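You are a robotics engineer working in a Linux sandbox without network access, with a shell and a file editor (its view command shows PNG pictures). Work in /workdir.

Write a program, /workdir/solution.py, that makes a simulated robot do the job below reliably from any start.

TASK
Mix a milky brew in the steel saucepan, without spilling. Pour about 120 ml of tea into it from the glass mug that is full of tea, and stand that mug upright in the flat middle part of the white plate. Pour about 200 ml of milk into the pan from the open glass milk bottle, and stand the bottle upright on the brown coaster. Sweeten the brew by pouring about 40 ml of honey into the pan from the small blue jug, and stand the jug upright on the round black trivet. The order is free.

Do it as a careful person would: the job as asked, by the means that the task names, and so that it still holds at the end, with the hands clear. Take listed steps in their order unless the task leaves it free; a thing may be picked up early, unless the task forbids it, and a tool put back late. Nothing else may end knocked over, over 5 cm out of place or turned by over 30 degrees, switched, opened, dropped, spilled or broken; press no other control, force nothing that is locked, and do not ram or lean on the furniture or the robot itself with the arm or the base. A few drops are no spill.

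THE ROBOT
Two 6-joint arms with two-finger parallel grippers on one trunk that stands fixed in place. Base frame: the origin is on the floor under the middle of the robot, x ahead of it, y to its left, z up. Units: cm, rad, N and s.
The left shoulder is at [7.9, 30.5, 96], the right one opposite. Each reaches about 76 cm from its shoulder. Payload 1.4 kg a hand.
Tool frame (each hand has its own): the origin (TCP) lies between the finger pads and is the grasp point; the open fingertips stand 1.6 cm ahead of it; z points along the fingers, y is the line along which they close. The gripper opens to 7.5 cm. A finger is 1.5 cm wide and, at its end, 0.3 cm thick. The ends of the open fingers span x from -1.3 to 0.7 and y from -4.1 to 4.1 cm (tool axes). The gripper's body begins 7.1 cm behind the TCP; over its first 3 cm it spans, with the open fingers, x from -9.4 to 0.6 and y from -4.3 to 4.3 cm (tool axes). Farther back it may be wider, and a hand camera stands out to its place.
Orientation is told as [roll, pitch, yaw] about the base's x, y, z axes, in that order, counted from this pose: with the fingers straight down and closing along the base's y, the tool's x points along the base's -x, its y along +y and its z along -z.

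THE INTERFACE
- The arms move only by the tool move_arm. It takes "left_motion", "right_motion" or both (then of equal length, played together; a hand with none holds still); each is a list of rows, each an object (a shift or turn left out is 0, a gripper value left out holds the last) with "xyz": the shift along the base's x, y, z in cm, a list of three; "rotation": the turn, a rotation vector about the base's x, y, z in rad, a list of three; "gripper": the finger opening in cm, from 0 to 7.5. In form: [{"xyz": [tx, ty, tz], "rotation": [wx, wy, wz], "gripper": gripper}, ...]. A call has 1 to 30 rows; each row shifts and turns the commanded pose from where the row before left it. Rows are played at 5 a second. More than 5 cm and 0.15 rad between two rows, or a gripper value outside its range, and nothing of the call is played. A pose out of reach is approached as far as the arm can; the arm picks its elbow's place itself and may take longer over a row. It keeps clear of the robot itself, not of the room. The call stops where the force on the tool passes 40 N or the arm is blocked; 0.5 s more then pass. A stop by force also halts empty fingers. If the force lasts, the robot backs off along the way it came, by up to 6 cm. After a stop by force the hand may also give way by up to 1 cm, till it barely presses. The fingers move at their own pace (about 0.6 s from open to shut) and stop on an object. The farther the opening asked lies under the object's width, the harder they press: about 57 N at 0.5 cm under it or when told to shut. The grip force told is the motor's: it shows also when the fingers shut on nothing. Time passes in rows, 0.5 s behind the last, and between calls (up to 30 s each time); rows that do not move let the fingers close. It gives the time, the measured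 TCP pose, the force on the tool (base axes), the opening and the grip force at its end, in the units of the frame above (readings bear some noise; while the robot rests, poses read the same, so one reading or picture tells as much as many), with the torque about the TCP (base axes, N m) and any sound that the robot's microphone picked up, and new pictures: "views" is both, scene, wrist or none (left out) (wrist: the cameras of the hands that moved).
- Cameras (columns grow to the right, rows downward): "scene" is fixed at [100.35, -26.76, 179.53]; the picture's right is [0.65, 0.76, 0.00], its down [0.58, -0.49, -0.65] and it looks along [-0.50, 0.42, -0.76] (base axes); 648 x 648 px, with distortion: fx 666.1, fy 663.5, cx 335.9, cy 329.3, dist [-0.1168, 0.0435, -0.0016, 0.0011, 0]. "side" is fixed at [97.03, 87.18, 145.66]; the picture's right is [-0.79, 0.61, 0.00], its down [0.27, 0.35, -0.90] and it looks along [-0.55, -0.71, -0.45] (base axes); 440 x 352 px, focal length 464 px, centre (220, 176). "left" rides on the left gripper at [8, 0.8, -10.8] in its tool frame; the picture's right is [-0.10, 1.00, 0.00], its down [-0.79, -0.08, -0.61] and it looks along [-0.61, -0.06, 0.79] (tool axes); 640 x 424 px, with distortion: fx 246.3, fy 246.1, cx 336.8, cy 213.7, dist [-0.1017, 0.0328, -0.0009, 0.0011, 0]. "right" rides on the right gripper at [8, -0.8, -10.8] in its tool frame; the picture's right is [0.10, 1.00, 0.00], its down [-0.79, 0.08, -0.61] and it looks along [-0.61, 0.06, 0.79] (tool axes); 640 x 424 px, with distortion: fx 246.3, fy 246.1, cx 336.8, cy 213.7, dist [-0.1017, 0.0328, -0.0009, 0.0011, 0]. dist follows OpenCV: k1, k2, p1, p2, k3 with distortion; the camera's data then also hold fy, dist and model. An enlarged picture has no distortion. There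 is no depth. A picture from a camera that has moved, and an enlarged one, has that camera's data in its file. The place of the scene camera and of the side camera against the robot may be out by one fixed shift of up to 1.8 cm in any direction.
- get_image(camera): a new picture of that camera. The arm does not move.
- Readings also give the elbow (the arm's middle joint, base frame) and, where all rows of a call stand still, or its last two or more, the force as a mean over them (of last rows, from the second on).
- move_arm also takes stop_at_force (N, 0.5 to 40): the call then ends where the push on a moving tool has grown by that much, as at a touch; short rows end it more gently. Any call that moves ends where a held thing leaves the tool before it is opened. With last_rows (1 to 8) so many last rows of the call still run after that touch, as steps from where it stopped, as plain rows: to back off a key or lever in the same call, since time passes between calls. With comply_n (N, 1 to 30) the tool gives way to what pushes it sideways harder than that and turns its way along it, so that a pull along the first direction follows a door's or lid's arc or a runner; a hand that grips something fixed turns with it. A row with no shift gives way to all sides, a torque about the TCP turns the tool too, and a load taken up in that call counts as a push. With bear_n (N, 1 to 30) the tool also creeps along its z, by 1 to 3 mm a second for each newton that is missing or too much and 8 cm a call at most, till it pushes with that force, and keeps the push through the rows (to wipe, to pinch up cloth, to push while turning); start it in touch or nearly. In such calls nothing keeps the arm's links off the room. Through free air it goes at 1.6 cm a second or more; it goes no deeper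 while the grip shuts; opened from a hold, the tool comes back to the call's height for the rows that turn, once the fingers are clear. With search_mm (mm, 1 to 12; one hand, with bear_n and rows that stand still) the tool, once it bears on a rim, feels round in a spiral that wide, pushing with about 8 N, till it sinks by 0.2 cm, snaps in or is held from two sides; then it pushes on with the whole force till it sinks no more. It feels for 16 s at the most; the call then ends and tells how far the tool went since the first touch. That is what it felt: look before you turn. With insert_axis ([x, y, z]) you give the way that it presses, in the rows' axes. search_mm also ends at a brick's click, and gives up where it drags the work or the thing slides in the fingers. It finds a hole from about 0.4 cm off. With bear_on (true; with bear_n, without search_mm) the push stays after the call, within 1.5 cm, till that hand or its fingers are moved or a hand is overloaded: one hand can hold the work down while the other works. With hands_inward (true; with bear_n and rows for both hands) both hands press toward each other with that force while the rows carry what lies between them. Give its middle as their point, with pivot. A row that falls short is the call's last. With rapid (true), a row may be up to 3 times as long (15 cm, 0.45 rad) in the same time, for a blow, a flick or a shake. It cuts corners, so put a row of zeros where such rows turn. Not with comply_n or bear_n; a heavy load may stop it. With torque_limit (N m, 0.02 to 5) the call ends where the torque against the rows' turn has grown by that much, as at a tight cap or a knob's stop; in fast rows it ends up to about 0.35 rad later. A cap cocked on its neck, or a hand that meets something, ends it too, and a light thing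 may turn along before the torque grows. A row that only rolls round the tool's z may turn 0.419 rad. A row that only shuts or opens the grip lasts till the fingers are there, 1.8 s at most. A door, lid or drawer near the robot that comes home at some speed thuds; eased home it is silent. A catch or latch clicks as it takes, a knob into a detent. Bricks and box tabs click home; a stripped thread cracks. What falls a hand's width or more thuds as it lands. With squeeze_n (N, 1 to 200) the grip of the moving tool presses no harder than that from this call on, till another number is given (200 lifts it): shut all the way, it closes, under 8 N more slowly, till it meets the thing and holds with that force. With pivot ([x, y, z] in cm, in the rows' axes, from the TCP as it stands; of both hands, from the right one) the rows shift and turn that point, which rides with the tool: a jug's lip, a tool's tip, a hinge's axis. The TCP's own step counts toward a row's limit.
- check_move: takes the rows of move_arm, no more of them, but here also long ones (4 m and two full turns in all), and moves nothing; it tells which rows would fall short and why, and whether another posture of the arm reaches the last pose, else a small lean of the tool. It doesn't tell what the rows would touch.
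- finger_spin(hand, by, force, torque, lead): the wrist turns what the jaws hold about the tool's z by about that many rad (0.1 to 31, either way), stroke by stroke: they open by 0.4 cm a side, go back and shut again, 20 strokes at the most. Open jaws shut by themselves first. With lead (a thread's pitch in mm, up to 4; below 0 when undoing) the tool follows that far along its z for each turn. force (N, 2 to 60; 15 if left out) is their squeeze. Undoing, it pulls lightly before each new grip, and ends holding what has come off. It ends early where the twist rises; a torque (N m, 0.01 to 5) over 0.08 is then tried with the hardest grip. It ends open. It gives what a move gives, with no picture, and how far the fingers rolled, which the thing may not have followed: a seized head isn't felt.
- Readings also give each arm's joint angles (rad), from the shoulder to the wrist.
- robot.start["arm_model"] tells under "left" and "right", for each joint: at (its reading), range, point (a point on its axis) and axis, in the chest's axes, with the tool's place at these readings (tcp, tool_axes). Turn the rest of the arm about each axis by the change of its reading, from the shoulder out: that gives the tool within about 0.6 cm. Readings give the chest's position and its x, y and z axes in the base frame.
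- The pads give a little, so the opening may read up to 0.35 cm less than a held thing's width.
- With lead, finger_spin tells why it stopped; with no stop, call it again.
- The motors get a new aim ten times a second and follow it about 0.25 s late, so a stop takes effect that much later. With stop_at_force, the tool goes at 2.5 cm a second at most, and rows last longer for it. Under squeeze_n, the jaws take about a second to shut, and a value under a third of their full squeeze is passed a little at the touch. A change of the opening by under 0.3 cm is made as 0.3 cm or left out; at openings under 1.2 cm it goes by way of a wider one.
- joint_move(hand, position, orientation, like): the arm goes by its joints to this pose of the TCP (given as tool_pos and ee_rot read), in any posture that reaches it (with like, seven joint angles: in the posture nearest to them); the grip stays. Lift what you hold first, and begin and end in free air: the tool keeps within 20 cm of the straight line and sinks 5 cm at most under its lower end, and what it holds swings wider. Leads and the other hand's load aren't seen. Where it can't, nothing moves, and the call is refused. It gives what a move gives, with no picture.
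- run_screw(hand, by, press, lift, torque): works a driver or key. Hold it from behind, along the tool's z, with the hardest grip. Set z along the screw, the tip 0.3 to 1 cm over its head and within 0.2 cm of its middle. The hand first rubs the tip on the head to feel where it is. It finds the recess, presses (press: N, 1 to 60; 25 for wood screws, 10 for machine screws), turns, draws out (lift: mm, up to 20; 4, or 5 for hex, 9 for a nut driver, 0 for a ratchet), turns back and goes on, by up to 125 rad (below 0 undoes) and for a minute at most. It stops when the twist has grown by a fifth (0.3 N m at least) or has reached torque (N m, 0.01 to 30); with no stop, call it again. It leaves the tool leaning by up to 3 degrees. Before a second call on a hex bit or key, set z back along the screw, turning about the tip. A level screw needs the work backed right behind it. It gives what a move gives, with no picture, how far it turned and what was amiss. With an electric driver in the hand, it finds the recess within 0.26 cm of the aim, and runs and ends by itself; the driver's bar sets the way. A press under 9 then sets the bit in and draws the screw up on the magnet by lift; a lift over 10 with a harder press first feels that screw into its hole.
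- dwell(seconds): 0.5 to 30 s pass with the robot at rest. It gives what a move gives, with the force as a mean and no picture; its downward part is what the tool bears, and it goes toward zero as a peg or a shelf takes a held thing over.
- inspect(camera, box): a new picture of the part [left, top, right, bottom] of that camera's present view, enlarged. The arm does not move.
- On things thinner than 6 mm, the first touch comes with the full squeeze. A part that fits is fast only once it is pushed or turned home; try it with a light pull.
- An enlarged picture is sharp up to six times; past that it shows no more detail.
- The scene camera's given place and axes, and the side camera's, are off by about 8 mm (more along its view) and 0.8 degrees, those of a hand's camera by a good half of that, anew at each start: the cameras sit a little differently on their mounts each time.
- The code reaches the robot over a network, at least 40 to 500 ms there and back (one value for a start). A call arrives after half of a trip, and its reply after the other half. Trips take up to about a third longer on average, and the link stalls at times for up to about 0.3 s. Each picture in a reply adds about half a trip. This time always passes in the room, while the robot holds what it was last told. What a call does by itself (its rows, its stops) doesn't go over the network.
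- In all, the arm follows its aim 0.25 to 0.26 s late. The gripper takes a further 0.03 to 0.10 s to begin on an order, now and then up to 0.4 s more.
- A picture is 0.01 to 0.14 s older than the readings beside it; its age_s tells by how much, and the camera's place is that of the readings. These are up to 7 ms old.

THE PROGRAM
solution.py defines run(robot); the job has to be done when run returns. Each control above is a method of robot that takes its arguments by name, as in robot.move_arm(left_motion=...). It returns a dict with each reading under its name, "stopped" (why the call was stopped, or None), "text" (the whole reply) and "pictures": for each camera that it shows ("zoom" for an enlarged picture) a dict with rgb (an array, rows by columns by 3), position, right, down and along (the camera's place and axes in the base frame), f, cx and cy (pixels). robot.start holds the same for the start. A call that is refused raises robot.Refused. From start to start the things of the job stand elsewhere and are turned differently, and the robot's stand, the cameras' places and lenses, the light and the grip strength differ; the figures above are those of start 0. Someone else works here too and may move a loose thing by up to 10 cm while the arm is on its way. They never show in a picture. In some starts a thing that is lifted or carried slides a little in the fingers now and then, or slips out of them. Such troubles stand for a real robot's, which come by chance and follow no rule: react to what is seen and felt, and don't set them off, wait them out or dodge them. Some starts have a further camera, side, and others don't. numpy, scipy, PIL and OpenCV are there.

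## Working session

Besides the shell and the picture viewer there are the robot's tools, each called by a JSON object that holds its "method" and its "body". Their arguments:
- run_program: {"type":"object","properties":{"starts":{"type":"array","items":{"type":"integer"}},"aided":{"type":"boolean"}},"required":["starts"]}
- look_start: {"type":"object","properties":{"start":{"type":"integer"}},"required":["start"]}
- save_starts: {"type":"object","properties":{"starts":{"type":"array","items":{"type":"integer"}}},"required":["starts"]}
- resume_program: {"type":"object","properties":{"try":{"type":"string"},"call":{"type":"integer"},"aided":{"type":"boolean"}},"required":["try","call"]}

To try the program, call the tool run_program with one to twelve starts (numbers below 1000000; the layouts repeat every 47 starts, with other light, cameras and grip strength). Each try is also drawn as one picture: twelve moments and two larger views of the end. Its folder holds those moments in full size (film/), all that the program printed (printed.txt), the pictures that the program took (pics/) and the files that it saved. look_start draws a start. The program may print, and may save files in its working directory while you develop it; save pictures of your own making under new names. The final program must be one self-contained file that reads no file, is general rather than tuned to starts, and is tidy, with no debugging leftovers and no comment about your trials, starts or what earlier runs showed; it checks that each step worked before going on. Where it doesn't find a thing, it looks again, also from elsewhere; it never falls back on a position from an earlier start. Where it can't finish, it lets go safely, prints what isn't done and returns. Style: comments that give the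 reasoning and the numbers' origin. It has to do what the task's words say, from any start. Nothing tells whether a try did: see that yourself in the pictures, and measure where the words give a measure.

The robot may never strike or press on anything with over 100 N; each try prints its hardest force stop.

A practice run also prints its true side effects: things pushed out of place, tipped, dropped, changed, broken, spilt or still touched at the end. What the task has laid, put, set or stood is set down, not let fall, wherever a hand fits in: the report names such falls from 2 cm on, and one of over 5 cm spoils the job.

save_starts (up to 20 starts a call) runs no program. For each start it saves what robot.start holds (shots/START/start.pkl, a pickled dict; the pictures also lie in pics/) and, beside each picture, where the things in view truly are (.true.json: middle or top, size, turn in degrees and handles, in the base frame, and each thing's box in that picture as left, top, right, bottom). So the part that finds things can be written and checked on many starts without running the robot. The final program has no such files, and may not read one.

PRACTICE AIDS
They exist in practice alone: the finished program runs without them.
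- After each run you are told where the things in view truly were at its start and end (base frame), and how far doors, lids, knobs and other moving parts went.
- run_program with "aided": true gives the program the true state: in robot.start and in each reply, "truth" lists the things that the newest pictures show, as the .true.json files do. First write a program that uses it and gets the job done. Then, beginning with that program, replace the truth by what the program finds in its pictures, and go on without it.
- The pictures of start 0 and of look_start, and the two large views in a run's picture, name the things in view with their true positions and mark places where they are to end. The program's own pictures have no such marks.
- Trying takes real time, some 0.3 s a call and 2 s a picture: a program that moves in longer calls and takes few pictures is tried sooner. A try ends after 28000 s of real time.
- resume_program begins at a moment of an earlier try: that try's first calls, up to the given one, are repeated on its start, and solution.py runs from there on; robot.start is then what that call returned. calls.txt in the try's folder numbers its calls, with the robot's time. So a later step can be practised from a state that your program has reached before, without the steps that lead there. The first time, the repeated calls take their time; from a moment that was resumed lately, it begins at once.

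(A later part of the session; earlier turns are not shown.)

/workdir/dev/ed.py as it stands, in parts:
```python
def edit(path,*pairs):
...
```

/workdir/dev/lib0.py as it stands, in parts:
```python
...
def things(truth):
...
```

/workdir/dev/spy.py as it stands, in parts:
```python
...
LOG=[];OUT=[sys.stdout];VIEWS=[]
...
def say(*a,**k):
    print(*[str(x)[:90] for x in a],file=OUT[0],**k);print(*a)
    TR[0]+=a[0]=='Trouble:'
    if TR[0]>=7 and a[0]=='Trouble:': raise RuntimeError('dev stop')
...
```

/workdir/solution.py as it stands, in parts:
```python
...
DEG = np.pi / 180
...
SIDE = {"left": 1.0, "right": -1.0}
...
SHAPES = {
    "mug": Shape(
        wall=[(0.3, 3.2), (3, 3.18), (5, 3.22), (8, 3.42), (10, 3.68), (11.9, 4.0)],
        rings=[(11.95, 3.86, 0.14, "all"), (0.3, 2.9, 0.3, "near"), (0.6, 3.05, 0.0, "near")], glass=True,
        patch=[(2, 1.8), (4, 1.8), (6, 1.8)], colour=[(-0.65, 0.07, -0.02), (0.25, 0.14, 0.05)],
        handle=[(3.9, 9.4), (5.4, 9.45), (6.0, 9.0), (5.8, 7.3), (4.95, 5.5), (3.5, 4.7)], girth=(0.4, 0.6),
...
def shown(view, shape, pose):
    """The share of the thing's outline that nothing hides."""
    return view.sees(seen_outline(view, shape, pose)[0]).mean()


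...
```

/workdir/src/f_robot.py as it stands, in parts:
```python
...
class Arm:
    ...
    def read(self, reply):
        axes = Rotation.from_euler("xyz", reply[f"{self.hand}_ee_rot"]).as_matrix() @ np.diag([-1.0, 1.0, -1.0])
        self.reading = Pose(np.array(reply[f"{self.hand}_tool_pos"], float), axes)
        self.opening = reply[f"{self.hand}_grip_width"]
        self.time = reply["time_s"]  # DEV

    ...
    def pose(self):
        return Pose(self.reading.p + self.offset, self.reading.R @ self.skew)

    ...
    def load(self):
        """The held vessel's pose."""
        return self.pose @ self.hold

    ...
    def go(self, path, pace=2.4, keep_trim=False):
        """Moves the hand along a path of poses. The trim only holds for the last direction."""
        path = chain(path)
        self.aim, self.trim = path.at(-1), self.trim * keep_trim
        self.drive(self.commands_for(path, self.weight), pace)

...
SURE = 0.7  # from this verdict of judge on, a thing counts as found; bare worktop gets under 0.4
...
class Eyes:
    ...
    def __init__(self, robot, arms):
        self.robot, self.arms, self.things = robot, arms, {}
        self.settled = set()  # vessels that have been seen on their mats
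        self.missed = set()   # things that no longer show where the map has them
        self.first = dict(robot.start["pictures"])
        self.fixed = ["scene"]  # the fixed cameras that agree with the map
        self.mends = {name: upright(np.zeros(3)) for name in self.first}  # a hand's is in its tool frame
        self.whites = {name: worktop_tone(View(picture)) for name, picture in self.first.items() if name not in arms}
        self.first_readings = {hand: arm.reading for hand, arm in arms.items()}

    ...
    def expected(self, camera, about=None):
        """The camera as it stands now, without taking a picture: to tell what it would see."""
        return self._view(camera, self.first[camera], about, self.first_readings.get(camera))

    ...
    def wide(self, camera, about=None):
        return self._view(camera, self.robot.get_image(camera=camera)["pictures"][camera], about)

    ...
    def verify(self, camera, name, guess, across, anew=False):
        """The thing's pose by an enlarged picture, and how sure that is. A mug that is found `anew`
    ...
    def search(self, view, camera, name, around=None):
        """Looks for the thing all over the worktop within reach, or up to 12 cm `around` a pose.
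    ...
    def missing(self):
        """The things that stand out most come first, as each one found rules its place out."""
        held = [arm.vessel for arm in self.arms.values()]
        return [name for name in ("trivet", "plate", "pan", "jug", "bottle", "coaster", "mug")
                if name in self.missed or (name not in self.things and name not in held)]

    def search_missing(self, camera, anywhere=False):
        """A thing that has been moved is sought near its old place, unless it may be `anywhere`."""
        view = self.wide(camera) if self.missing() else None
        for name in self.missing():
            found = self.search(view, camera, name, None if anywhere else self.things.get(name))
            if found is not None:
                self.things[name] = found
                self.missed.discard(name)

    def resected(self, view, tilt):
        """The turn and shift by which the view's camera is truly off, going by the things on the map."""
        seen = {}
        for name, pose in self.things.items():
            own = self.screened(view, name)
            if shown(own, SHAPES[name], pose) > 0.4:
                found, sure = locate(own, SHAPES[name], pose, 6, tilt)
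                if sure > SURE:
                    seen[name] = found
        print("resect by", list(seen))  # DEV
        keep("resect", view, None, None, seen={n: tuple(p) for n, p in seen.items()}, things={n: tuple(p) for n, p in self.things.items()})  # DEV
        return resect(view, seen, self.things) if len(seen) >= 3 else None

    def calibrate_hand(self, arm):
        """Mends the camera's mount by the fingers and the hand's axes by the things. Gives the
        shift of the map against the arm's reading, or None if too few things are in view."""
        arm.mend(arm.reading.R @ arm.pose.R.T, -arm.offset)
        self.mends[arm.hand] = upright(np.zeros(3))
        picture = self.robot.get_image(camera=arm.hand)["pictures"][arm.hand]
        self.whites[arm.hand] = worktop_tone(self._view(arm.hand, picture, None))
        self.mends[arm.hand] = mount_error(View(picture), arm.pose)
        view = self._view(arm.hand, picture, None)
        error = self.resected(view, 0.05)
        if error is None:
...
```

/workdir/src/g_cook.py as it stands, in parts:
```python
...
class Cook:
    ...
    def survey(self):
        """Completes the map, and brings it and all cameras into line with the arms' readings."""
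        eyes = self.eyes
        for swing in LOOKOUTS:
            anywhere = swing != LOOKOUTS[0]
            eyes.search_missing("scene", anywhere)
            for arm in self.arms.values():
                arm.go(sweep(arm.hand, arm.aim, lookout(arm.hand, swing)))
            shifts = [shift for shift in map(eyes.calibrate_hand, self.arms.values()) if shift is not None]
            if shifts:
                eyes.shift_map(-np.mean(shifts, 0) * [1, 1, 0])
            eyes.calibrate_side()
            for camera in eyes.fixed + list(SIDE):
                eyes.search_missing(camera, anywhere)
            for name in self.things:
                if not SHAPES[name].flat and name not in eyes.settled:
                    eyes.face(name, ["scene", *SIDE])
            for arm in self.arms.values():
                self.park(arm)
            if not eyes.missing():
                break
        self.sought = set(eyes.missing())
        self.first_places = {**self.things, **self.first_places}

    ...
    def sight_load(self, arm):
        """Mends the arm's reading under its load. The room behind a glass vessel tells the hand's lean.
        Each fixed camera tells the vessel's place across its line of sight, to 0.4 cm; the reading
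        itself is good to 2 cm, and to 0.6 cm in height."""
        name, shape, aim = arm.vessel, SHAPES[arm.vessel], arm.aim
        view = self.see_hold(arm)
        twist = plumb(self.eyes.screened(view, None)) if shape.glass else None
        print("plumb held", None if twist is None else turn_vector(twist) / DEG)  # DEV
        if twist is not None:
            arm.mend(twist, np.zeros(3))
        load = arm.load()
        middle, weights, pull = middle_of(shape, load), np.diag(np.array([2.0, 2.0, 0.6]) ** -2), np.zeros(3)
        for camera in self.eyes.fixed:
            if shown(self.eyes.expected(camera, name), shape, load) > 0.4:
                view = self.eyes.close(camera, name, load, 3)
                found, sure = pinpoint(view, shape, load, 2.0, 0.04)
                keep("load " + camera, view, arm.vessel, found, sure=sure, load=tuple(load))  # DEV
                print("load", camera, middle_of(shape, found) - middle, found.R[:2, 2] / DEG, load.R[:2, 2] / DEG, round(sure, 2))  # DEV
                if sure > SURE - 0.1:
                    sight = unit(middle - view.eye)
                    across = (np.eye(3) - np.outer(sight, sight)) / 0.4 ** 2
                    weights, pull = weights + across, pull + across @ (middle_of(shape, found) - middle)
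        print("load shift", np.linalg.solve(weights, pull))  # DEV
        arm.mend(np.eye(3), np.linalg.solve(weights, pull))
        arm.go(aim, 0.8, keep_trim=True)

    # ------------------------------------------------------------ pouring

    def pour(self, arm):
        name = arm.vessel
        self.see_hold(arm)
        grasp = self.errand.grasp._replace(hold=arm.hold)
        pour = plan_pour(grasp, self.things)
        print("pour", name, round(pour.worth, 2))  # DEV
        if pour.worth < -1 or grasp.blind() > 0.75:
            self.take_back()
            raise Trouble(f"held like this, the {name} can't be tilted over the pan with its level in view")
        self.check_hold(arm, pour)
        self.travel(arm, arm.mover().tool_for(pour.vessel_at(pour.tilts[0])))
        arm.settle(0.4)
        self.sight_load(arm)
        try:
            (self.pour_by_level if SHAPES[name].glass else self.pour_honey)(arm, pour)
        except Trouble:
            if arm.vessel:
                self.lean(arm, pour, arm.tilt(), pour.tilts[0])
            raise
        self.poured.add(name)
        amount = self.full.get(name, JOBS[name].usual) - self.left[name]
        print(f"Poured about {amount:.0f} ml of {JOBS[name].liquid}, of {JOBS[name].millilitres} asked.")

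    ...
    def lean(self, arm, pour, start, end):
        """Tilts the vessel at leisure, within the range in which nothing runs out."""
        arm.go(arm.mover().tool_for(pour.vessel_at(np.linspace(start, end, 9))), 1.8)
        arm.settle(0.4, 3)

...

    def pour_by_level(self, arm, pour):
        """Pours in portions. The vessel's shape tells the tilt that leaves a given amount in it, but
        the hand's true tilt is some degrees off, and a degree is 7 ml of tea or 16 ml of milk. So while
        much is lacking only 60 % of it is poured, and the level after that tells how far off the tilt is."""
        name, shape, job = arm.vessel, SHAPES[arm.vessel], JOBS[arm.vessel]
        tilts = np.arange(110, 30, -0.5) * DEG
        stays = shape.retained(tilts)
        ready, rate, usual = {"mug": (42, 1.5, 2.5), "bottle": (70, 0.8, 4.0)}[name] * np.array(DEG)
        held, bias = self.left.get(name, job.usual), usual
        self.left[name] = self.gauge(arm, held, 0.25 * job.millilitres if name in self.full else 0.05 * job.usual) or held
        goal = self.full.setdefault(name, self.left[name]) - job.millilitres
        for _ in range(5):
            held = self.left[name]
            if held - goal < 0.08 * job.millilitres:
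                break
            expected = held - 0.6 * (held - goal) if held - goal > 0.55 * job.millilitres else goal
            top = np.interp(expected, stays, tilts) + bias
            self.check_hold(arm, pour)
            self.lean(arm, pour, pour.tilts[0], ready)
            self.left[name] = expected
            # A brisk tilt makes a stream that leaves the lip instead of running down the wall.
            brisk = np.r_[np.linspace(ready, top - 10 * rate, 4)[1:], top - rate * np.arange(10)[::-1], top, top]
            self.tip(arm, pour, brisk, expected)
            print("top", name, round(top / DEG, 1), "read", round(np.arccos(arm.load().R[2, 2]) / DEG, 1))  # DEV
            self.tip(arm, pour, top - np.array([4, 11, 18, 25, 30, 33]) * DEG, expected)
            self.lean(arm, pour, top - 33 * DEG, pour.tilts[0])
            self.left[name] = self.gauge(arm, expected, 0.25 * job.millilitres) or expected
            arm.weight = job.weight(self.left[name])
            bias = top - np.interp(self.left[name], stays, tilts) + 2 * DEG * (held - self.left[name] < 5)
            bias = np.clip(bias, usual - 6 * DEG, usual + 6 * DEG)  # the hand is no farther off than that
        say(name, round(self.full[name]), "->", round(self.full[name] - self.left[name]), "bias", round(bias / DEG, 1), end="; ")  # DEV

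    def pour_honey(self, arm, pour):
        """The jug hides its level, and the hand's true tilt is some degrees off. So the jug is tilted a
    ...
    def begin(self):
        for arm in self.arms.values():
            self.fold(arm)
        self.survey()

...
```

```bash
cd /workdir; cat src/d_vision.py
```

```text
# ---------------------------------------------------------------- pictures

class View:
    """A picture with its camera. `mend` corrects the camera's given pose."""

    def __init__(self, picture, mend=None):
        axes = np.array([picture["right"], picture["down"], picture["along"]], float).T
        self.camera = Pose(np.array(picture["position"], float), axes)
        if mend is not None:
            self.camera = mend @ self.camera
        self.eye = self.camera.p
        self.rgb = picture["rgb"]
        self.focal = np.array([picture["f"], picture.get("fy", picture["f"])])
        self.centre = np.array([picture["cx"], picture["cy"]]) - 0.5
        self.dist = picture.get("dist")
        self.size = np.array(self.rgb.shape[1::-1])
        self.screens = np.zeros((0, 4))  # balls (x, y, z, radius) that may hide things
        self.white = np.zeros(3)         # the tone that colours are counted from
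        self._tones, self._edges = {}, {}

    def box_round(self, points):
        """The box, of the picture's own proportions and inside it, that holds the points."""
        pixels = self.project(points)
        low, high = np.maximum(pixels.min(0), 0), np.minimum(pixels.max(0), self.size)
        half = self.size * np.clip(((high - low) / self.size).max(), 1 / 6, 1) / 2  # sharp up to six times
        middle = np.clip((low + high) / 2, half, self.size - half)
        return [int(v) for v in np.r_[middle - half, middle + half]]

    def project(self, points):
        d = (points - self.eye) @ self.camera.R
        xy = d[..., :2] / np.maximum(d[..., 2:], 1e-3)
        if self.dist is not None:
            k1, k2, p1, p2 = self.dist[:4]
            x, y = xy[..., 0], xy[..., 1]
            r2 = np.minimum(x * x + y * y, 4)
            gain = 1 + k1 * r2 + k2 * r2 * r2
            xy = np.stack([x * gain + 2 * p1 * x * y + p2 * (r2 + 2 * x * x),
                           y * gain + p1 * (r2 + 2 * y * y) + 2 * p2 * x * y], -1)
        return xy * self.focal + self.centre

    def rays(self, pixels):
        """The directions in which those pixels (n, 2) look."""
        xy = (pixels - self.centre) / self.focal
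        if self.dist is not None:
            xy = cv2.undistortPoints(xy[:, None], np.eye(3), np.array(self.dist, float))[:, 0]
        return unit(np.c_[xy, np.ones(len(xy))]) @ self.camera.R.T

    def scale(self, point):
        """Pixels to the cm at that point."""
        return self.focal[0] / max((point - self.eye) @ self.camera.R[:, 2], 1)

    def frames(self, pixels):
        return ((pixels > 2) & (pixels < self.size - 3)).all(-1)

    def sees(self, points):
        return self.frames(self.project(points)) & (sight_gap(self.eye, points, self.screens) > 0)

    def tone(self, blur):
        """The smoothed picture in log units, where shade and colour cast are mere offsets."""
        blur = round(blur * 4) / 4
        if blur not in self._tones:
            self._tones[blur] = cv2.GaussianBlur(np.log(self.rgb.astype(np.float32) + 15), (0, 0), blur)
        return self._tones[blur]

    def colour(self, points, blur=1.0):
        """Brightness, redness (against blue) and greenness at the points, counted from `white`."""
        tone = sample(self.tone(blur), self.project(points)) - self.white
        return tone @ np.array([[1 / 3, 1, -0.5], [1 / 3, 0, 1], [1 / 3, -1, -0.5]])

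    def edges(self, blur):
        """Per pixel (cos, sin) of twice the edge normal's angle, times the edge's distinctness.
        Summed along an outline, edges that follow it add up and clutter cancels."""
        blur = round(blur * 2) / 2
        if blur not in self._edges:
            fine = max(0.75, blur / 2)
            gy, gx = (fine * slope for slope in np.gradient(self.tone(fine), axis=(0, 1)))
            xx, yy, xy = (gx * gx).sum(-1), (gy * gy).sum(-1), (gx * gy).sum(-1)
            field = np.dstack([xx - yy, 2 * xy]) / (xx + yy + FAINT ** 2)[..., None]
            self._edges[blur] = cv2.GaussianBlur(field, (0, 0), max(0.5, 0.7 * blur))
        return self._edges[blur]

    def normals(self, points, tangents):
        """The pixels of an outline, and its normals there."""
        pixels = self.project(points)
        along = unit(self.project(points + 0.02 * tangents) - pixels)
        return pixels, along[..., ::-1] * [1, -1]

    def edge_profile(self, pixels, normals, offsets, blur):
        """How distinct (0 to 1) an edge is at each offset along each normal."""
        step = offsets[1] - offsets[0]
        across = np.r_[offsets[0] - step, offsets, offsets[-1] + step][:, None] * normals[:, None, None]
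        along = np.array([-2, 0, 2])[:, None, None] * blur * (normals[:, ::-1] * [-1, 1])[:, None, None]
        grid = pixels[:, None, None] + along + across
        tone = sample(self.tone(blur), grid).mean(1)
        slope = np.linalg.norm(tone[:, 2:] - tone[:, :-2], axis=-1) / (2 * step) * blur
        return slope ** 2 / (slope ** 2 + FAINT ** 2) * self.frames(grid[:, 1, 1:-1])


FAINT = 0.045  # slope of the tone (per blur width) that counts as half an edge; grain stays below it


def sample(image, pixels):
    flat = pixels.reshape(-1, 2).astype(np.float32)
    padded = np.resize(flat, (len(flat) // 1024 + 1, 1024, 2))
    values = cv2.remap(image, padded, None, cv2.INTER_LINEAR, borderMode=cv2.BORDER_REPLICATE)
    return values.reshape(-1, image.shape[2])[:len(flat)].reshape(pixels.shape[:-1] + image.shape[2:])


def sight_gap(eye, points, balls):
    """By how much the lines of sight to the points miss the balls (..., n, 4)."""
    rays, to_balls = points - eye, balls[..., :3] - eye
    length = np.linalg.norm(rays, axis=-1, keepdims=True)
    along = (rays / length) @ np.swapaxes(to_balls, -1, -2)
    nearest = np.clip(along, 0, length)
    miss = np.sqrt(np.maximum((to_balls ** 2).sum(-1)[..., None, :] - 2 * along * nearest + nearest ** 2, 0))
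    return (miss - balls[..., None, :, 3]).min(-1, initial=99.0)


def seen_outline(view, shape, pose, **parts):
    """The shape's outline as the view would show it, in the base frame."""
    points, tangents = shape.outline((view.eye - pose.p) @ pose.R, **parts)
    return pose.carry(points), tangents @ pose.R.T


def match(view, points, tangents, shifts, slack):
    """How well the outline follows edges at each shift, allowing it to be `slack` cm off."""
    _, normals = view.normals(points, tangents)
    double = np.c_[normals[:, 0] ** 2 - normals[:, 1] ** 2, 2 * normals[:, 0] * normals[:, 1]]
    pixels = view.project(points + shifts[:, None])
    field = sample(view.edges(np.clip(slack * view.scale(points.mean(0)), 1, 10)), pixels)
    return ((field * double).sum(-1) * view.frames(pixels)).mean(-1)


def fit(view, shape, pose, spread, reach):
    """Draws the shape's outline onto the picture's edges, from at most `reach` cm off.
    `spread` is how far the pose may be wrong (three shifts, three turns).
    Gives the pose and the share of its visible outline that lies on edges."""
    middle = np.array([0, 0, shape.height / 2])
    stiffness, moved = 1 / (np.array(spread, float) + 1e-5) ** 2, np.zeros(6)
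    scale = view.scale(pose.carry(middle)[0])
    for width in np.geomspace(reach * scale / 2, min(reach * scale / 2, max(0.05 * scale, 1.25)), 7):
        points, tangents = seen_outline(view, shape, pose)
        seen = view.sees(points)
        if seen.sum() < max(10, 0.2 * len(seen)):
            return pose, 0.0
        points, centre = points[seen], pose.carry(middle)[0]
        pixels, normals = view.normals(points, tangents[seen])
        slopes = np.stack([((view.project(points + 0.01 * e) - pixels) * normals).sum(1) / 0.01 for e in np.eye(3)], -1)
        slopes = np.hstack([slopes, np.cross(points - centre, slopes)])
        blur = float(np.clip(width / 3, 0.75, 3))
        offsets = np.arange(-3 * width, 3 * width + 1e-6, max(0.6 * blur, width / 8))
        profile, step = view.edge_profile(pixels, normals, offsets, blur), np.zeros(6)
        # Each point is drawn to the mean of the edges near it, the harder the more distinct they are.
        for narrowing in np.linspace(1, 0.58, 8):
            window = np.exp(-0.5 * ((offsets - (slopes @ step)[:, None]) / (width * narrowing)) ** 2)
            mass = (profile * window).sum(1)
            aims = (profile * window) @ offsets / (mass + 1e-9)
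            weights = mass / (mass + 0.15 * window.sum(1) + 1e-9) / (2 * width ** 2)
            step = np.linalg.solve(slopes.T @ (weights[:, None] * slopes) + np.diag(stiffness),
                                   slopes.T @ (weights * aims) - stiffness * moved)
        moved += step
        R = turn(step[3:]) @ pose.R
        pose = Pose(centre + step[:3] - R @ middle, R)
    return pose, float(np.mean([np.interp(at, offsets, row) for at, row in zip(slopes @ step, profile)]))


def peaks(shifts, scores, count, apart):
    """Indices of the best scores, no two of them closer than `apart`."""
    scores, found = scores.copy(), []
    while len(found) < count and np.isfinite(scores.max()):
        found.append(scores.argmax())
        scores[np.linalg.norm(shifts - shifts[found[-1]], axis=1) < apart] = -np.inf
    return found


def likeness(view, shape, points):
    """How well (0 to 1) the colour at each point suits the shape."""
    usual, spread = shape.colour
    off = (((view.colour(points, 1.5) - usual) / spread) ** 2).sum(-1)
    return view.frames(view.project(points)) / (1 + (off / 4) ** 2)


def on_edges(view, shape, pose, details=True):
    """How well (up to 1) the outline lies on edges; 0 if too little of it shows."""
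    points, tangents = seen_outline(view, shape, pose, details=details)
    seen = view.sees(points)
    return float(match(view, points[seen], tangents[seen], np.zeros((1, 3)), 0.06)[0]) if seen.mean() > 0.25 else 0.0


def label_contrast(view, shape, pose, shifts, inset):
    """At each shift, how well (up to 1) the labels' borders are blue inside and not blue outside."""
    inner, outer = pose.carry(shape.label_borders(inset))
    seen = view.sees(inner) & (((outer - pose.p) * [1, 1, 0] * unit(view.eye - outer)).sum(1) > 0.25 * shape.width)
    redder = view.colour(outer[seen] + shifts[:, None], 0.75) - view.colour(inner[seen] + shifts[:, None], 0.75)
    return np.tanh(redder[..., 1] / 0.3).sum(1) / (seen.sum() + 2)


def judge(view, shape, pose):
    """How sure it is that the thing is there: outline (up to 1) and colour (up to 0.4).
    The bottle's glass is faint and its milk may be gone, so its labels count instead."""
    patch = pose.carry(shape.patch)
    plain = view.sees(patch)
    colour = likeness(view, shape, patch[plain]).mean() if plain.any() else 0.5
    if shape.labels:
        contrast = label_contrast(view, shape, pose, np.zeros((1, 3)), max(0.12, 1.2 / view.scale(pose.p)))[0]
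        colour = 0.25 + 0.5 * colour + 1.5 * contrast
    return on_edges(view, shape, pose, not shape.glass) + 0.4 * colour


def shown(view, shape, pose):
    """The share of the thing's outline that nothing hides."""
    return view.sees(seen_outline(view, shape, pose)[0]).mean()


def label_scores(view, shape, pose, turns):
    """How well the blue of the labels is where it should be with the bottle turned by each of `turns`.
    The front label has blue in every column; the back one is white with a blue border."""
    angles = np.arange(0, 2 * np.pi, 2 * DEG)
    points = pose.carry(heading(angles) * shape.width + np.linspace(2.6, 5.4, 8)[:, None, None] * UP)
    seen = view.sees(points) & ((heading(angles) @ pose.R.T * unit(view.eye - points)).sum(-1) > 0.25)
    blue = np.clip((-0.55 - np.sort(view.colour(points)[..., 1], axis=0)[1]) / 0.15, -1, 1) * seen.mean(0)
    expected = np.interp(np.abs(wrap(angles - turns[:, None])) / DEG, [72, 78, 114, 120, 122, 128], [1, -1, -1, 1, 1, -1])
    return expected @ blue / 75


def turn_scores(view, shape, pose, turns):
    """How well the handle lies on edges with the thing turned by each of `turns` about its axis."""
    if shape.labels:
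        return label_scores(view, shape, pose, turns)
    scores = np.zeros(len(turns))
    core = np.array([(0, 0, z, shape.radius(z)) for z in np.arange(2, shape.height - 1)])
    for i, angle in enumerate(turns):
        turned = pose @ upright(np.zeros(3), angle)
        points, tangents = seen_outline(view, shape, turned, body=False)
        seen = view.sees(points)
        if shape.glass:  # before the glass itself, its streaks would pass for a handle
            seen &= sight_gap(view.eye, view.eye + 2 * (points - view.eye), placed(core, pose)) > 0.1
        if seen.any():
            scores[i] = match(view, points[seen], tangents[seen], np.zeros((1, 3)), 0.15)[0] * seen.sum() / 40
        if not shape.glass:
            scores[i] += 0.4 * likeness(view, shape, turned.carry(np.insert(shape.handle[5:15], 1, 0, axis=1))).mean()
    return scores


def all_round(shape):
    """Turns about the axis that move the thing's outermost point by 0.3 cm each."""
    return np.arange(0, 2 * np.pi, 0.3 / np.hypot(*shape.balls[:, :2].T).max())


def faced(view, shape, pose):
    """The pose turned about its axis so that its details are where the picture has them."""
    if shape.flat:
        return pose
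    turns = all_round(shape)
    return pose @ upright(np.zeros(3), turns[turn_scores(view, shape, pose, turns).argmax()])


def candidates(view, shape, tiles, shifts, slack, count, others=None):
    """The likeliest poses of the thing, best first. Each of the poses `tiles` is tried at all
    `shifts`, which must be small enough to leave the outline much the same.
    Places that one of the things `others` takes up are left out."""
    places, scores, axes = [], [], []
    for tile in tiles:
        patch = tile.carry(shape.patch)
        # Some of the patch may be hidden, so its better half counts.
        colours = np.sort(likeness(view, shape, patch + shifts[:, None]))[:, len(patch) // 2:].mean(-1)
        likely = colours >= 0.4 * colours.max() + 1e-3
        for name, pose in (others or {}).items():
            likely &= np.linalg.norm((tile.p + shifts - pose.p)[:, :2], axis=1) > SHAPES[name].width + shape.width - 3
        if likely.any():
            points, tangents = seen_outline(view, shape, tile, details=False)
            seen = view.sees(points) | (len(tiles) > 1)
            if seen.any():
                scores.append(match(view, points[seen], tangents[seen], shifts[likely], slack) + 0.3 * colours[likely])
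                places.append(tile.p + shifts[likely])
                axes += [tile.R] * likely.sum()
    if not places:
        return []
    places, scores = np.vstack(places), np.concatenate(scores)
    return [Pose(places[i], axes[i]) for i in peaks(places, scores, count, 4 * slack)]


def locate(view, shape, guess, across, tilt, turned=False):
    """Finds the thing near a guess that is up to `across` cm and about `tilt` rad off, and may be
    `turned` any way about its axis. Gives its pose and judge's verdict."""
    sight = middle_of(shape, guess) - view.eye
    distance, along = np.linalg.norm(sight), unit(sight)
    side = unit(np.cross(along, view.camera.R[:, 1]))
    step = max(0.15, across / 10)
    shifts = grid(span(across, step), span(across, step), span(min(across, 0.1 * distance), 0.05 * distance))
    shifts = shifts @ np.array([side, np.cross(along, side), along])
    best = guess, 0.0
    for pose in candidates(view, shape, [guess], shifts, 0.8 * step, 3):
        pose = faced(view, shape, pose) if turned else pose
        pose, _ = fit(view, shape, pose, [min(across, 1.0)] * 3 + [tilt, tilt, 0.15], 0.15 + 1.2 * step + 3 * tilt)
        best = max(best, (pose, judge(view, shape, pose)), key=lambda pair: pair[1])
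    return best


def follow(view, shape, guess, shifts, spread, details=True):
    """Finds the thing at one of small `shifts` from where it was; the least shift wins a tie."""
    points, tangents = seen_outline(view, shape, guess, details=details)
    seen = view.sees(points)
    if not seen.any():
        return guess, 0.0
    scores = match(view, points[seen], tangents[seen], shifts, 0.08) - 0.04 * np.linalg.norm(shifts, axis=1)
    pose, _ = fit(view, shape, guess.shifted(shifts[scores.argmax()]), spread, 0.2 + 4 * max(spread[3:5]))
    return pose, judge(view, shape, pose)


def by_labels(view, shape, guess, reach, turns, tilt):
    """Finds the bottle up to `reach` cm, `turns` rad about its axis and about `tilt` rad from a guess.
    Its glass is faint, so the borders of its labels count most: blue inside, and not blue outside."""
    pose = guess
    for step in np.geomspace(reach / 7, 0.05, 2 + (reach > 1)):
        along = unit(pose.p + 4.5 * pose.R[:, 2] - view.eye)  # to the labels' middle
        side = unit(np.cross(along, pose.R[:, 2]))
        shifts = grid(span(reach, step), span(reach, step), span(1.5 * reach, 3 * step))
        shifts = shifts @ np.array([side, np.cross(side, along), along])
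        tried = []
        for angle in span(turns, 1.3 * step / shape.width):
            turned = pose @ upright(np.zeros(3), angle)
            points, tangents = seen_outline(view, shape, turned, details=False)
            plain = view.sees(points) & (np.arange(len(points)) % 2 == 0)
            if plain.any():
                scores = label_contrast(view, shape, turned, shifts, 0.7 * step + 0.04) - 0.02 * np.linalg.norm(shifts, axis=1)
                scores += 0.7 * match(view, points[plain], tangents[plain], shifts, 0.8 * step)
                tried.append((scores.max(), turned.shifted(shifts[scores.argmax()])))
        if not tried:
            return guess, 0.0
        sure, pose = max(tried, key=lambda pair: pair[0])
        pose, _ = fit(view, shape, pose, [0.3] * 3 + [tilt, tilt, 0.05], 0.25 + step)
        reach, turns = 1.5 * step, 2 * step / shape.width
    return pose, sure - 0.2  # so that it compares with judge's verdict


def pinpoint(view, shape, guess, across, tilt, turned=False):
    """As locate, but the bottle is also sought by its labels: its outline alone may slip along its axis."""
    pose, sure = locate(view, shape, guess, across, tilt, turned)
    if not shape.labels:
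        return pose, sure
    poses = [pose] + [by_labels(view, shape, start, reach, 10 * DEG, tilt)[0] for start, reach in [(pose, 0.8), (guess, across)]]
    return max(((pose, judge(view, shape, pose)) for pose in poses), key=lambda pair: pair[1])


def plumb(view):
    """The turn that sets the camera level, or None if the picture doesn't tell that to 0.7 degrees.
    Most straight edges of a kitchen run along the base's axes."""
    grey = np.clip(70 * (view.tone(0.75).mean(-1) - 2.7), 0, 255).astype(np.uint8)
    found = cv2.createLineSegmentDetector(cv2.LSD_REFINE_NONE, 1.0, 0.6, 1.0).detect(grey)[0]
    if found is None:
        return None
    starts, ends = found.reshape(-1, 2, 2).swapaxes(0, 1)
    a, b, length = view.rays(starts), view.rays(ends), np.linalg.norm(ends - starts, axis=1)
    good = (length > 12) & (sight_gap(view.eye, view.eye + 30 * unit(a + b), view.screens) > 0.3)
    normals, middles, length = unit(np.cross(a, b))[good], unit(a + b)[good], length[good]
    errors = grid(span(8, 0.35), span(8, 0.35), span(2.5, 0.5)) * DEG
    axes = turn(errors)
    askew = ((normals @ axes) ** 2 / np.maximum(1 - (middles @ axes) ** 2, 0.05)).min(-1)
    # An edge's ends are good to a quarter pixel, and 25 pixels of edge count as one observation.
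    evidence = np.exp(-0.5 * askew / ((0.3 * DEG) ** 2 + (0.25 / length) ** 2)) @ np.minimum(length, 80) / 25
    evidence -= 0.5 * ((errors / DEG / [3.5, 3.5, 1]) ** 2).sum(1)
    weights = np.exp(evidence - evidence.max())
    mean = np.average(errors, 0, weights) * [1, 1, 0]
    return turn(-mean) if np.average(((errors - mean)[:, :2] ** 2).sum(1), 0, weights) < (0.7 * DEG) ** 2 else None


def middle_of(shape, pose):
    return pose.p + pose.R[..., 2] * shape.height / 2


def at_height(view, point, height):
    """The point slid along the line of sight to that height: a picture tells distance poorly."""
    return view.eye + (point - view.eye) * (height - view.eye[2]) / (point[2] - view.eye[2])


def aside(view, point, other):
    """How far apart two points are across the line of sight."""
    return np.linalg.norm(np.cross(point - other, unit(other - view.eye)))


def stood(view, shape, pose, height):
    """The seen pose made upright and brought to the height that the thing stands at."""
    middle = at_height(view, middle_of(shape, pose), height + shape.height / 2)
    return upright(np.r_[middle[:2], height], azimuth_of(pose.R[:, 0]))


def resect(view, seen, things):
    """Where a hand's camera truly is among the things, from the directions in which it saw them.
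    Gives the turn that mends its axes, and the shift from its given place to that among the things."""
    bearings = unit(np.array([middle_of(SHAPES[name], pose) - view.eye for name, pose in seen.items()]))
    places = np.array([middle_of(SHAPES[name], things[name]) - view.eye for name in seen])

    def misfit(x):  # in units of what each may be off: bearings 0.4 deg, the hand 4 deg, the map 3 cm, height 0.5 cm
        off = (bearings @ turn(x[:3]).T - unit(places - x[3:])) / 0.007
        return np.r_[off.ravel(), x[:3] / 0.07, x[3:] / [3.0, 3.0, 0.5]]

    x = least_squares(misfit, np.zeros(6), loss="cauchy", f_scale=1.5, x_scale=[0.02] * 3 + [1] * 3).x
    return turn(x[:3]), x[3:]


def worktop_tone(view):
    """The median tone of the worktop, which is mostly bare."""
    points = grid(np.arange(42, 80, 2.0), np.arange(-40, 50, 2.0), [COUNTER])
    return np.median(sample(view.tone(1), view.project(points[view.sees(points)])), 0)


class Fingers:
    """The outline of the open fingers as their hand's camera sees it (tool frame)."""
    height = 0.0
    LOWER_EDGE = spline([(0.7, 3.98, 1.22), (0.7, 4.19, -0.08), (0.7, 4.55, -1.78), (0.7, 5.31, -3.58), (0.7, 6.0, -5.28)], 22)
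    UPPER_EDGE = spline([(-0.68, 3.75, 1.22), (-1.83, 3.75, -0.08), (-2.79, 3.75, -1.38), (-3.57, 3.75, -2.58)], 14)

    def outline(self, eye):
        edges = [edge * [1, side, 1] for edge in (self.LOWER_EDGE, self.UPPER_EDGE) for side in (-1, 1)]
        return np.vstack(edges), unit(np.vstack([np.gradient(edge, axis=0) for edge in edges]))


def mount_error(view, tool):
    """The correction (tool frame) that makes the hand's camera see the fingers where they are."""
    shifts = grid(*[span(1.5, 0.1)] * 3)
    scores = match(view, *seen_outline(view, Fingers(), tool), shifts, 0.08) - 0.02 * (shifts ** 2).sum(1)
    seen, _ = fit(view, Fingers(), tool.shifted(shifts[scores.argmax()]), [0.4] * 3 + [0.005] * 3, 0.15)
    return seen.inverse() @ tool
```

```bash
cd /workdir; ls runs | tail -15; ls runs/037_start222 runs/037_start222/pics | head -60; cat dev/t81.py; cat runs/037_start222/printed.txt
```

```text
036_start153
036_start32
036_start38
036_start40
036_start98
037_start222
037_start225
037_start229
037_start230
037_start300
037_start305
037_start310
037_start315
037_start320
037_start325
runs/037_start222:
calls.txt
film
film.png
pics
printed.txt
solution.py

runs/037_start222/pics:
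000_left.json
000_left.png
000_right.json
000_right.png
000_scene.json
000_scene.png
000_side.json
000_side.png
007_scene.json
007_scene.png
008_zoom.json
008_zoom.png
009_zoom.json
009_zoom.png
010_zoom.json
010_zoom.png
011_zoom.json
011_zoom.png
012_zoom.json
012_zoom.png
013_zoom.json
013_zoom.png
015_zoom.json
015_zoom.png
016_zoom.json
016_zoom.png
017_zoom.json
017_zoom.png
018_zoom.json
018_zoom.png
019_zoom.json
019_zoom.png
020_zoom.json
020_zoom.png
021_zoom.json
021_zoom.png
022_zoom.json
022_zoom.png
023_zoom.json
023_zoom.png
027_left.json
027_left.png
028_right.json
028_right.png
030_side.json
030_side.png
031_zoom.json
031_zoom.png
032_zoom.json
032_zoom.png
033_zoom.json
from show import *
import json,sol
sol.keep=lambda *a,**k:None
def load(run,n):
    f=glob.glob(f'/workdir/runs/{run}/pics/{n:03d}_*.png')[0];j=json.load(open(f[:-4]+'.json'));j['rgb']=cv2.imread(f)[...,::-1].copy();return j
if __name__=='__main__':
    run='037_start300';print({k:v for k,v in load(run,483).items() if k!='rgb'})
Poured about 39 ml of honey, of 40 asked.
Poured about 120 ml of tea, of 120 asked.
Not done: pouring 200 ml of milk from the bottle.
Not done: standing the bottle on the coaster.
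```

```bash
cd /workdir; cat dev/spy.py; cat dev/p11.py; cat dev/build.sh; cat dev/final.py; cat src/a_head.py
```

```text
# ---- development wrapper
import pickle, sys, traceback, time
WAIT={}
np.set_printoptions(precision=2, suppress=True, linewidth=220)
exec('''NAMES={'glass mug':'mug','steel saucepan':'pan','glass milk bottle':'bottle','milk jug':'jug','white plate':'plate','coaster':'coaster','trivet':'trivet'}''')
def truth_map(truth):
    T={}
    for t in truth or []:
        n=NAMES.get(t['name'])
        if not n or n in T: continue
        c=np.array(t.get('centre',t.get('top')),float);y=np.radians(t['yaw'])
        c=c-heading(y)*{'mug':1.2,'pan':9.2,'jug':1.85}.get(n,0);c[2]=t['foot_top_z'][0] if 'foot_top_z' in t else 90
        T[n]=upright(c,y)
    return T
LOG=[];OUT=[sys.stdout];VIEWS=[]
TR=[0]
def say(*a,**k):
    print(*[str(x)[:90] for x in a],file=OUT[0],**k);print(*a)
    TR[0]+=a[0]=='Trouble:'
    if TR[0]>=7 and a[0]=='Trouble:': raise RuntimeError('dev stop')
def jpg(rgb): return cv2.imencode('.jpg',rgb,[cv2.IMWRITE_JPEG_QUALITY,96,cv2.IMWRITE_JPEG_SAMPLING_FACTOR,cv2.IMWRITE_JPEG_SAMPLING_FACTOR_444])[1]
def keep(tag,view,name=None,pose=None,**more):
    "log a view with a fitted pose"
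    if not hasattr(view,'_jpg'): view._jpg=jpg(view.rgb)
    VIEWS.append(dict(tag=tag,call=len(LOG),jpg=view._jpg,cam=tuple(view.camera),focal=view.focal,centre=view.centre,dist=view.dist,white=view.white,
        screens=view.screens.astype(np.float32),name=name,pose=None if pose is None else tuple(pose),**more))
    return len(VIEWS)-1
class Spy:
    def __init__(s,robot): s._r=robot;s.start=robot.start;s.Refused=robot.Refused;s.truth=truth_map(robot.start.get('truth'));s.raw=robot.start.get('truth')
    def __getattr__(s,k):
        f=getattr(s._r,k)
        def g(**kw):
            if len(LOG)>760: raise RuntimeError('dev cap')
            t0=time.time();r=f(**kw);WAIT[k]=WAIT.get(k,0)+time.time()-t0;s.last=r;LOG.append((k,kw,{a:b for a,b in r.items() if a!='pictures'}))
            if r.get('truth'): s.truth.update(truth_map(r['truth']));s.raw=r['truth']
            if k=='move_arm':
                h='left' if 'left_motion' in kw else 'right'
                print(f"   #{len(LOG)} t={r['time_s']} {h} n={len(kw[h+'_motion'])}",np.array(r[h+'_tool_pos']),'F',np.array(r[h+'_contact_force']),'w',r[h+'_grip_width'],r[h+'_grasp_force'],r['stopped'] or '',
                      *[f'{a}: {b}' for a,b in r.items() if not a.startswith(('left_','right_','chest')) and a not in('pictures','text','time_s','stopped','truth') and 'allow a turn' not in a])
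            return r
        return g
_run=globals().get('run')
def run(robot):
    OUT[0]=sys.stdout;sys.stdout=open('out.txt','w')
    try: (globals().get('main') or _run)(Spy(robot))
    except Exception: traceback.print_exc(file=sys.stdout);print(traceback.format_exc(limit=-2)[-400:],file=OUT[0])
    print('wait',{k:round(v) for k,v in WAIT.items()},'cpu',round(time.process_time()))
    pickle.dump((LOG,VIEWS),open('log.pkl','wb'));sys.stdout.close();sys.stdout=OUT[0]
def main(robot):
    C=Cook(robot)
    _s=C.survey
    def survey():
        _s()
        if robot.truth and not hasattr(C,'told'):
            C.told=1
            for n,p in C.things.items(): print('map',n,p.p-robot.truth[n].p,round(wrap(azimuth_of(p.R[:,0])-azimuth_of(robot.truth[n].R[:,0]))/DEG))
    C.survey=survey
    C.work()
    say('t',round(max(a.time for a in C.arms.values())),'calls',len(LOG))
#!/bin/bash
cd /workdir/src; cat [a-g]_*.py > ../dev/sol.py; cat ../dev/sol.py "${@/#/../dev/}" > ../solution.py
import glob,re
parts=[]
for f in sorted(glob.glob('/workdir/src/[a-g]_*.py')):
    lines=[l for l in open(f).read().split('\n') if not l.rstrip().endswith('# DEV')]
    parts.append('\n'.join(lines).strip('\n'))
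text='\n\n\n'.join(parts)+'\n'
text=re.sub(r'\n{4,}','\n\n\n',text)
open('/workdir/solution.py','w').write(text)
"""Pours tea, milk and honey into the saucepan and stands each vessel on its mat.

The things are found by fitting their shapes to the pictures. For each vessel a grasp, a pour and a
way to its mat are planned on a model of the arm, and the hand's camera guides the fingers to it.
Tea and milk are measured by their level in the glass, and honey by the jug's tilt.
Lengths are in cm, and poses in the base frame unless said otherwise.
"""

import copy
import itertools
from typing import NamedTuple

import cv2
import numpy as np
from scipy.integrate import cumulative_trapezoid
from scipy.interpolate import PchipInterpolator
from scipy.ndimage import distance_transform_edt
from scipy.optimize import least_squares
from scipy.spatial.transform import Rotation, Slerp

DEG = np.pi / 180
UP = np.array([0.0, 0.0, 1.0])
COUNTER = 90.0  # height of the worktop, cm


class Trouble(Exception):
    """A step did not work out."""


# ---------------------------------------------------------------- geometry

def unit(v):
    return v / (np.linalg.norm(v, axis=-1, keepdims=True) + 1e-12)


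def turn(axis, angle=1.0):
    """Rotation matrices about `axis` by `angle` times its length (both may be arrays)."""
    vec = np.asarray(axis, float) * np.asarray(angle, float)[..., None]
    return Rotation.from_rotvec(vec.reshape(-1, 3)).as_matrix().reshape(vec.shape + (3,))


def turn_vector(R):
    return Rotation.from_matrix(R).as_rotvec()


def heading(azimuth):
    a = np.asarray(azimuth, float)
    return np.stack([np.cos(a), np.sin(a), 0 * a], -1)


def azimuth_of(v):
    return np.arctan2(v[..., 1], v[..., 0])


def wrap(angle):
    return (angle + np.pi) % (2 * np.pi) - np.pi


def grid(xs, ys, zs):
    return np.stack(np.meshgrid(xs, ys, zs, indexing="ij"), -1).reshape(-1, 3).astype(float)


def span(half, step):
    count = int(round(half / step))
    return step * np.arange(-count, count + 1)


def spline(points, count):
    """`count` evenly spaced points on a smooth curve through the given ones."""
    points = np.array(points, float)
    run = np.r_[0, np.cumsum(np.linalg.norm(np.diff(points, axis=0), axis=1))]
    return PchipInterpolator(run, points)(np.linspace(0, run[-1], count))


class Pose(NamedTuple):
    """Position and axes of a frame; either may hold a stack of them."""
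    p: np.ndarray
    R: np.ndarray

    def __matmul__(self, other):
        return Pose(self.p + (self.R @ other.p[..., None])[..., 0], self.R @ other.R)

    def inverse(self):
        back = np.swapaxes(self.R, -1, -2)
        return Pose(-(back @ self.p[..., None])[..., 0], back)

    def carry(self, points):
        """Points (n, 3) of this frame in the outer one."""
        return self.p[..., None, :] + points @ np.swapaxes(self.R, -1, -2)

    def shifted(self, by):
        return Pose(self.p + by, self.R)

    def full(self):
        """The same with both members spread to one stack shape."""
        shape = np.broadcast_shapes(self.p.shape[:-1], self.R.shape[:-2])
        return Pose(np.broadcast_to(self.p, shape + (3,)), np.broadcast_to(self.R, shape + (3, 3)))

    def at(self, index):
        p, R = self.full()
        return Pose(p[index], R[index])


def upright(position, yaw=0.0):
    return Pose(np.asarray(position, float), turn(UP, yaw))


def chain(*paths):
    """Poses and stacks of poses joined into one stack."""
    paths = [path.full() for path in paths]
    return Pose(np.vstack([path.p.reshape(-1, 3) for path in paths]),
                np.vstack([path.R.reshape(-1, 3, 3) for path in paths]))
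```

```bash
cd /workdir/dev; cp -r ../src src_037; PYTHONPATH=. python3 - <<'EOF'
from ed import edit
edit('f_robot.py',
("""        self.missed = set()   # things that no longer show where the map has them
""","""        self.missed = set()   # things that no longer show where the map has them
        self.doubtful = set()  # things that only one camera has found so far
"""),
("""                self.things[name] = found
                self.missed.discard(name)

""","""                self.things[name] = found
                self.missed.discard(name)
                self.doubtful.add(name)

    def support(self, name, pose):
        \"\"\"How much all cameras together speak for (above 0) or against the thing being at that pose.\"\"\"
        cameras = [camera for camera in self.fixed + list(SIDE) if shown(self.expected(camera, name), SHAPES[name], pose) > 0.4]
        return sum(self.verify(camera, name, pose, 1.5, anew=True)[1] - (SURE - 0.15) for camera in cameras)

    def cross_check(self):
        \"\"\"From one side a glass's rim may pass for a mat, but not at the same place from another. So a
        doubtful thing is sought by every camera, and the place with the best support stands.\"\"\"
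        for name in sorted(self.doubtful):
            places = [self.things[name]]
            supports = [self.support(name, places[0])]
            for camera in list(SIDE) + self.fixed:
                found = self.search(self.wide(camera), camera, name) if max(supports) < 0.5 else None
                if found is not None and all(np.linalg.norm(found.p - place.p) > 3 for place in places):
                    places.append(found)
                    supports.append(self.support(name, found))
            say("cross", name, [(place.p[:2].round(), round(s, 2)) for place, s in zip(places, supports)], end="; ")  # DEV
            self.things[name] = places[np.argmax(supports)]
            if max(supports) > 0.25:
                self.doubtful.discard(name)

"""),
("""        print("resect by", list(seen))  # DEV
""","""        self.doubtful -= set(seen)
        print("resect by", list(seen))  # DEV
"""))
edit('g_cook.py',
("""                eyes.search_missing(camera, anywhere)
            for name in self.things:""","""                eyes.search_missing(camera, anywhere)
            eyes.cross_check()
            for name in self.things:"""),
("""            if not eyes.missing():
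                break""","""            if not eyes.missing() and not eyes.doubtful:
                break"""),
("""        self.sought = set(eyes.missing())
""","""        self.sought, eyes.doubtful = set(eyes.missing()), set()
"""),
("""        \"\"\"Mends the arm's reading under its load. The room behind a glass vessel tells the hand's lean.
        Each fixed camera tells the vessel's place across its line of sight, to 0.4 cm; the reading
        itself is good to 2 cm, and to 0.6 cm in height.\"\"\"""",
"""        \"\"\"Mends the arm's reading under its load, and tells whether its lean is now known. That comes from
        the room behind a glass vessel. Each fixed camera tells the vessel's place across its line of
        sight, to 0.4 cm; the reading itself is good to 2 cm, and to 0.6 cm in height.\"\"\""""),
("""        arm.go(aim, 0.8, keep_trim=True)

    # ------------------------------------------------------------ pouring""","""        arm.go(aim, 0.8, keep_trim=True)
        return twist is not None

    # ------------------------------------------------------------ pouring"""),
("""        self.sight_load(arm)
        try:
            (self.pour_by_level if SHAPES[name].glass else self.pour_honey)(arm, pour)
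""","""        lean_known = self.sight_load(arm)
        try:
            if SHAPES[name].glass:
                self.pour_by_level(arm, pour, lean_known)
            else:
                self.pour_honey(arm, pour)
"""),
("""    def pour_by_level(self, arm, pour):""","""    def pour_by_level(self, arm, pour, lean_known):"""),
("""        much is lacking only 60 % of it is poured, and the level after that tells how far off the tilt is.\"\"\"""",
"""        much is lacking only 60 % of it is poured, and the level after that tells how far off the tilt is.
        A hand whose lean isn't known may be 10 degrees off, so it begins with only a quarter.\"\"\""""),
("""        held, bias = self.left.get(name, job.usual), usual
""","""        held, bias = self.left.get(name, job.usual), usual
        share, leeway = (0.6, 6 * DEG) if lean_known else (0.25, 10 * DEG)
"""),
("""        for _ in range(5):
            held = self.left[name]""","""        for _ in range(8):
            held = self.left[name]"""),
("""            expected = held - 0.6 * (held - goal) if""","""            expected = held - share * (held - goal) if"""),
("""            bias = np.clip(bias, usual - 6 * DEG, usual + 6 * DEG)  # the hand is no farther off than that
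""","""            share, bias = 0.6, np.clip(bias, usual - leeway, usual + leeway)
"""),
("""round(bias / DEG, 1), end="; ")  # DEV""","""round(bias / DEG, 1), lean_known, _, end="; ")  # DEV"""))
EOF
cat > p12.py <<'EOF'
def main(robot):
    C=Cook(robot)
    C.begin()
    say({n:np.round(p.p[:2]).astype(int).tolist() for n,p in C.things.items() if n in('coaster','mug')},'calls',len(LOG))
EOF
./build.sh spy.py p12.py; python3 -c "import ast;ast.parse(open('/workdir/solution.py').read())"; grep -n "liquid_volume" -A42 ../src/d_x.py | head -70
```

```text
62:def liquid_volume(view, shape, pose, expected, doubt):
63-    """What an upright glass vessel holds, by the edge that its level draws on the near wall."""
64-    levels = np.arange(1.5, 11.8, 0.03)
65-    volumes = shape.volume(levels)
66-    likely = np.abs(volumes - expected) < 4 * doubt
67-    azimuths = azimuth_of((view.eye - pose.p) @ pose.R) + span(57 * DEG, 3 * DEG)
68-    outward = heading(azimuths) * (shape.radius(levels) - 0.22)[:, None, None]  # the glass is about that thick
69-    heights = levels[:, None] - outward @ pose.R[2] / pose.R[2, 2]  # the level stays level if the vessel leans
70-    points = pose.carry(outward + heights[..., None] * UP)
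71-    # A label's upper edge would pass for a level, so the wall counts only from 0.8 cm above it.
72-    bare = ~shape.labelled(azimuths, heights - 0.5, 0.3) & view.frames(view.project(points))
73-    step, wide = (view.colour(points - half * pose.R[:, 2]) - view.colour(points + half * pose.R[:, 2]) for half in (0.12, 0.36))
74-    if shape.labels:
75-        # Milk hides all behind it, so in each column its level is the lowest sharp edge. From 6.5 cm up
76-        # the hand shades it; there it is enough that the milk is smooth just below.
77-        size = np.linalg.norm(step, axis=-1)
78-        sharp = size - np.clip(((wide * unit(step)).sum(-1) - size) / 2, 0, size)
79-        edge = np.tanh((sharp / 0.07) ** 2) * bare
80-        below = np.maximum(np.maximum.accumulate(edge * ((levels < 6.5) & likely)[:, None]), 0.7 * edge)
81-        strength = edge - np.vstack([0 * below[:10], below[:-10]])
82-    else:  # tea takes the blue out of whatever is behind it, and leaves the red
83-        strength = 0.6 * np.tanh(step @ [-1, 1 / 2, 1 / 3] / 0.15) + 0.4 * np.tanh(step[..., 1] / 0.1)
84-    scores = likely * (strength * bare).sum(1) / (bare.sum(1) + 3)
85-    best = (scores - 0.05 * np.minimum(((volumes - expected) / doubt) ** 2, 8)).argmax()
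86:    liquid_volume.dev = scores[best], np.where(np.abs(levels - levels[best]) > 0.4, scores, -1).max()  # DEV
87-    return float(volumes[best]) if scores[best] > 0.2 else None
88-
89-
```

```bash
cd /workdir/runs; python3 - <<'EOF'
import glob,re
for f in sorted(glob.glob('03[3-6]_*/out.txt')):
    L=[l for l in open(f) if l.startswith('resect by')][:3]
    if not L: continue
    s=set(re.findall(r"'(\w+)'",''.join(L)))
    m={'trivet','plate','pan','jug','bottle','coaster','mug'}-s
    if m: print(f,m)
EOF
```

```text
033_start102/out.txt {'mug'}
034_start109/out.txt {'coaster'}
034_start113/out.txt {'mug'}
```

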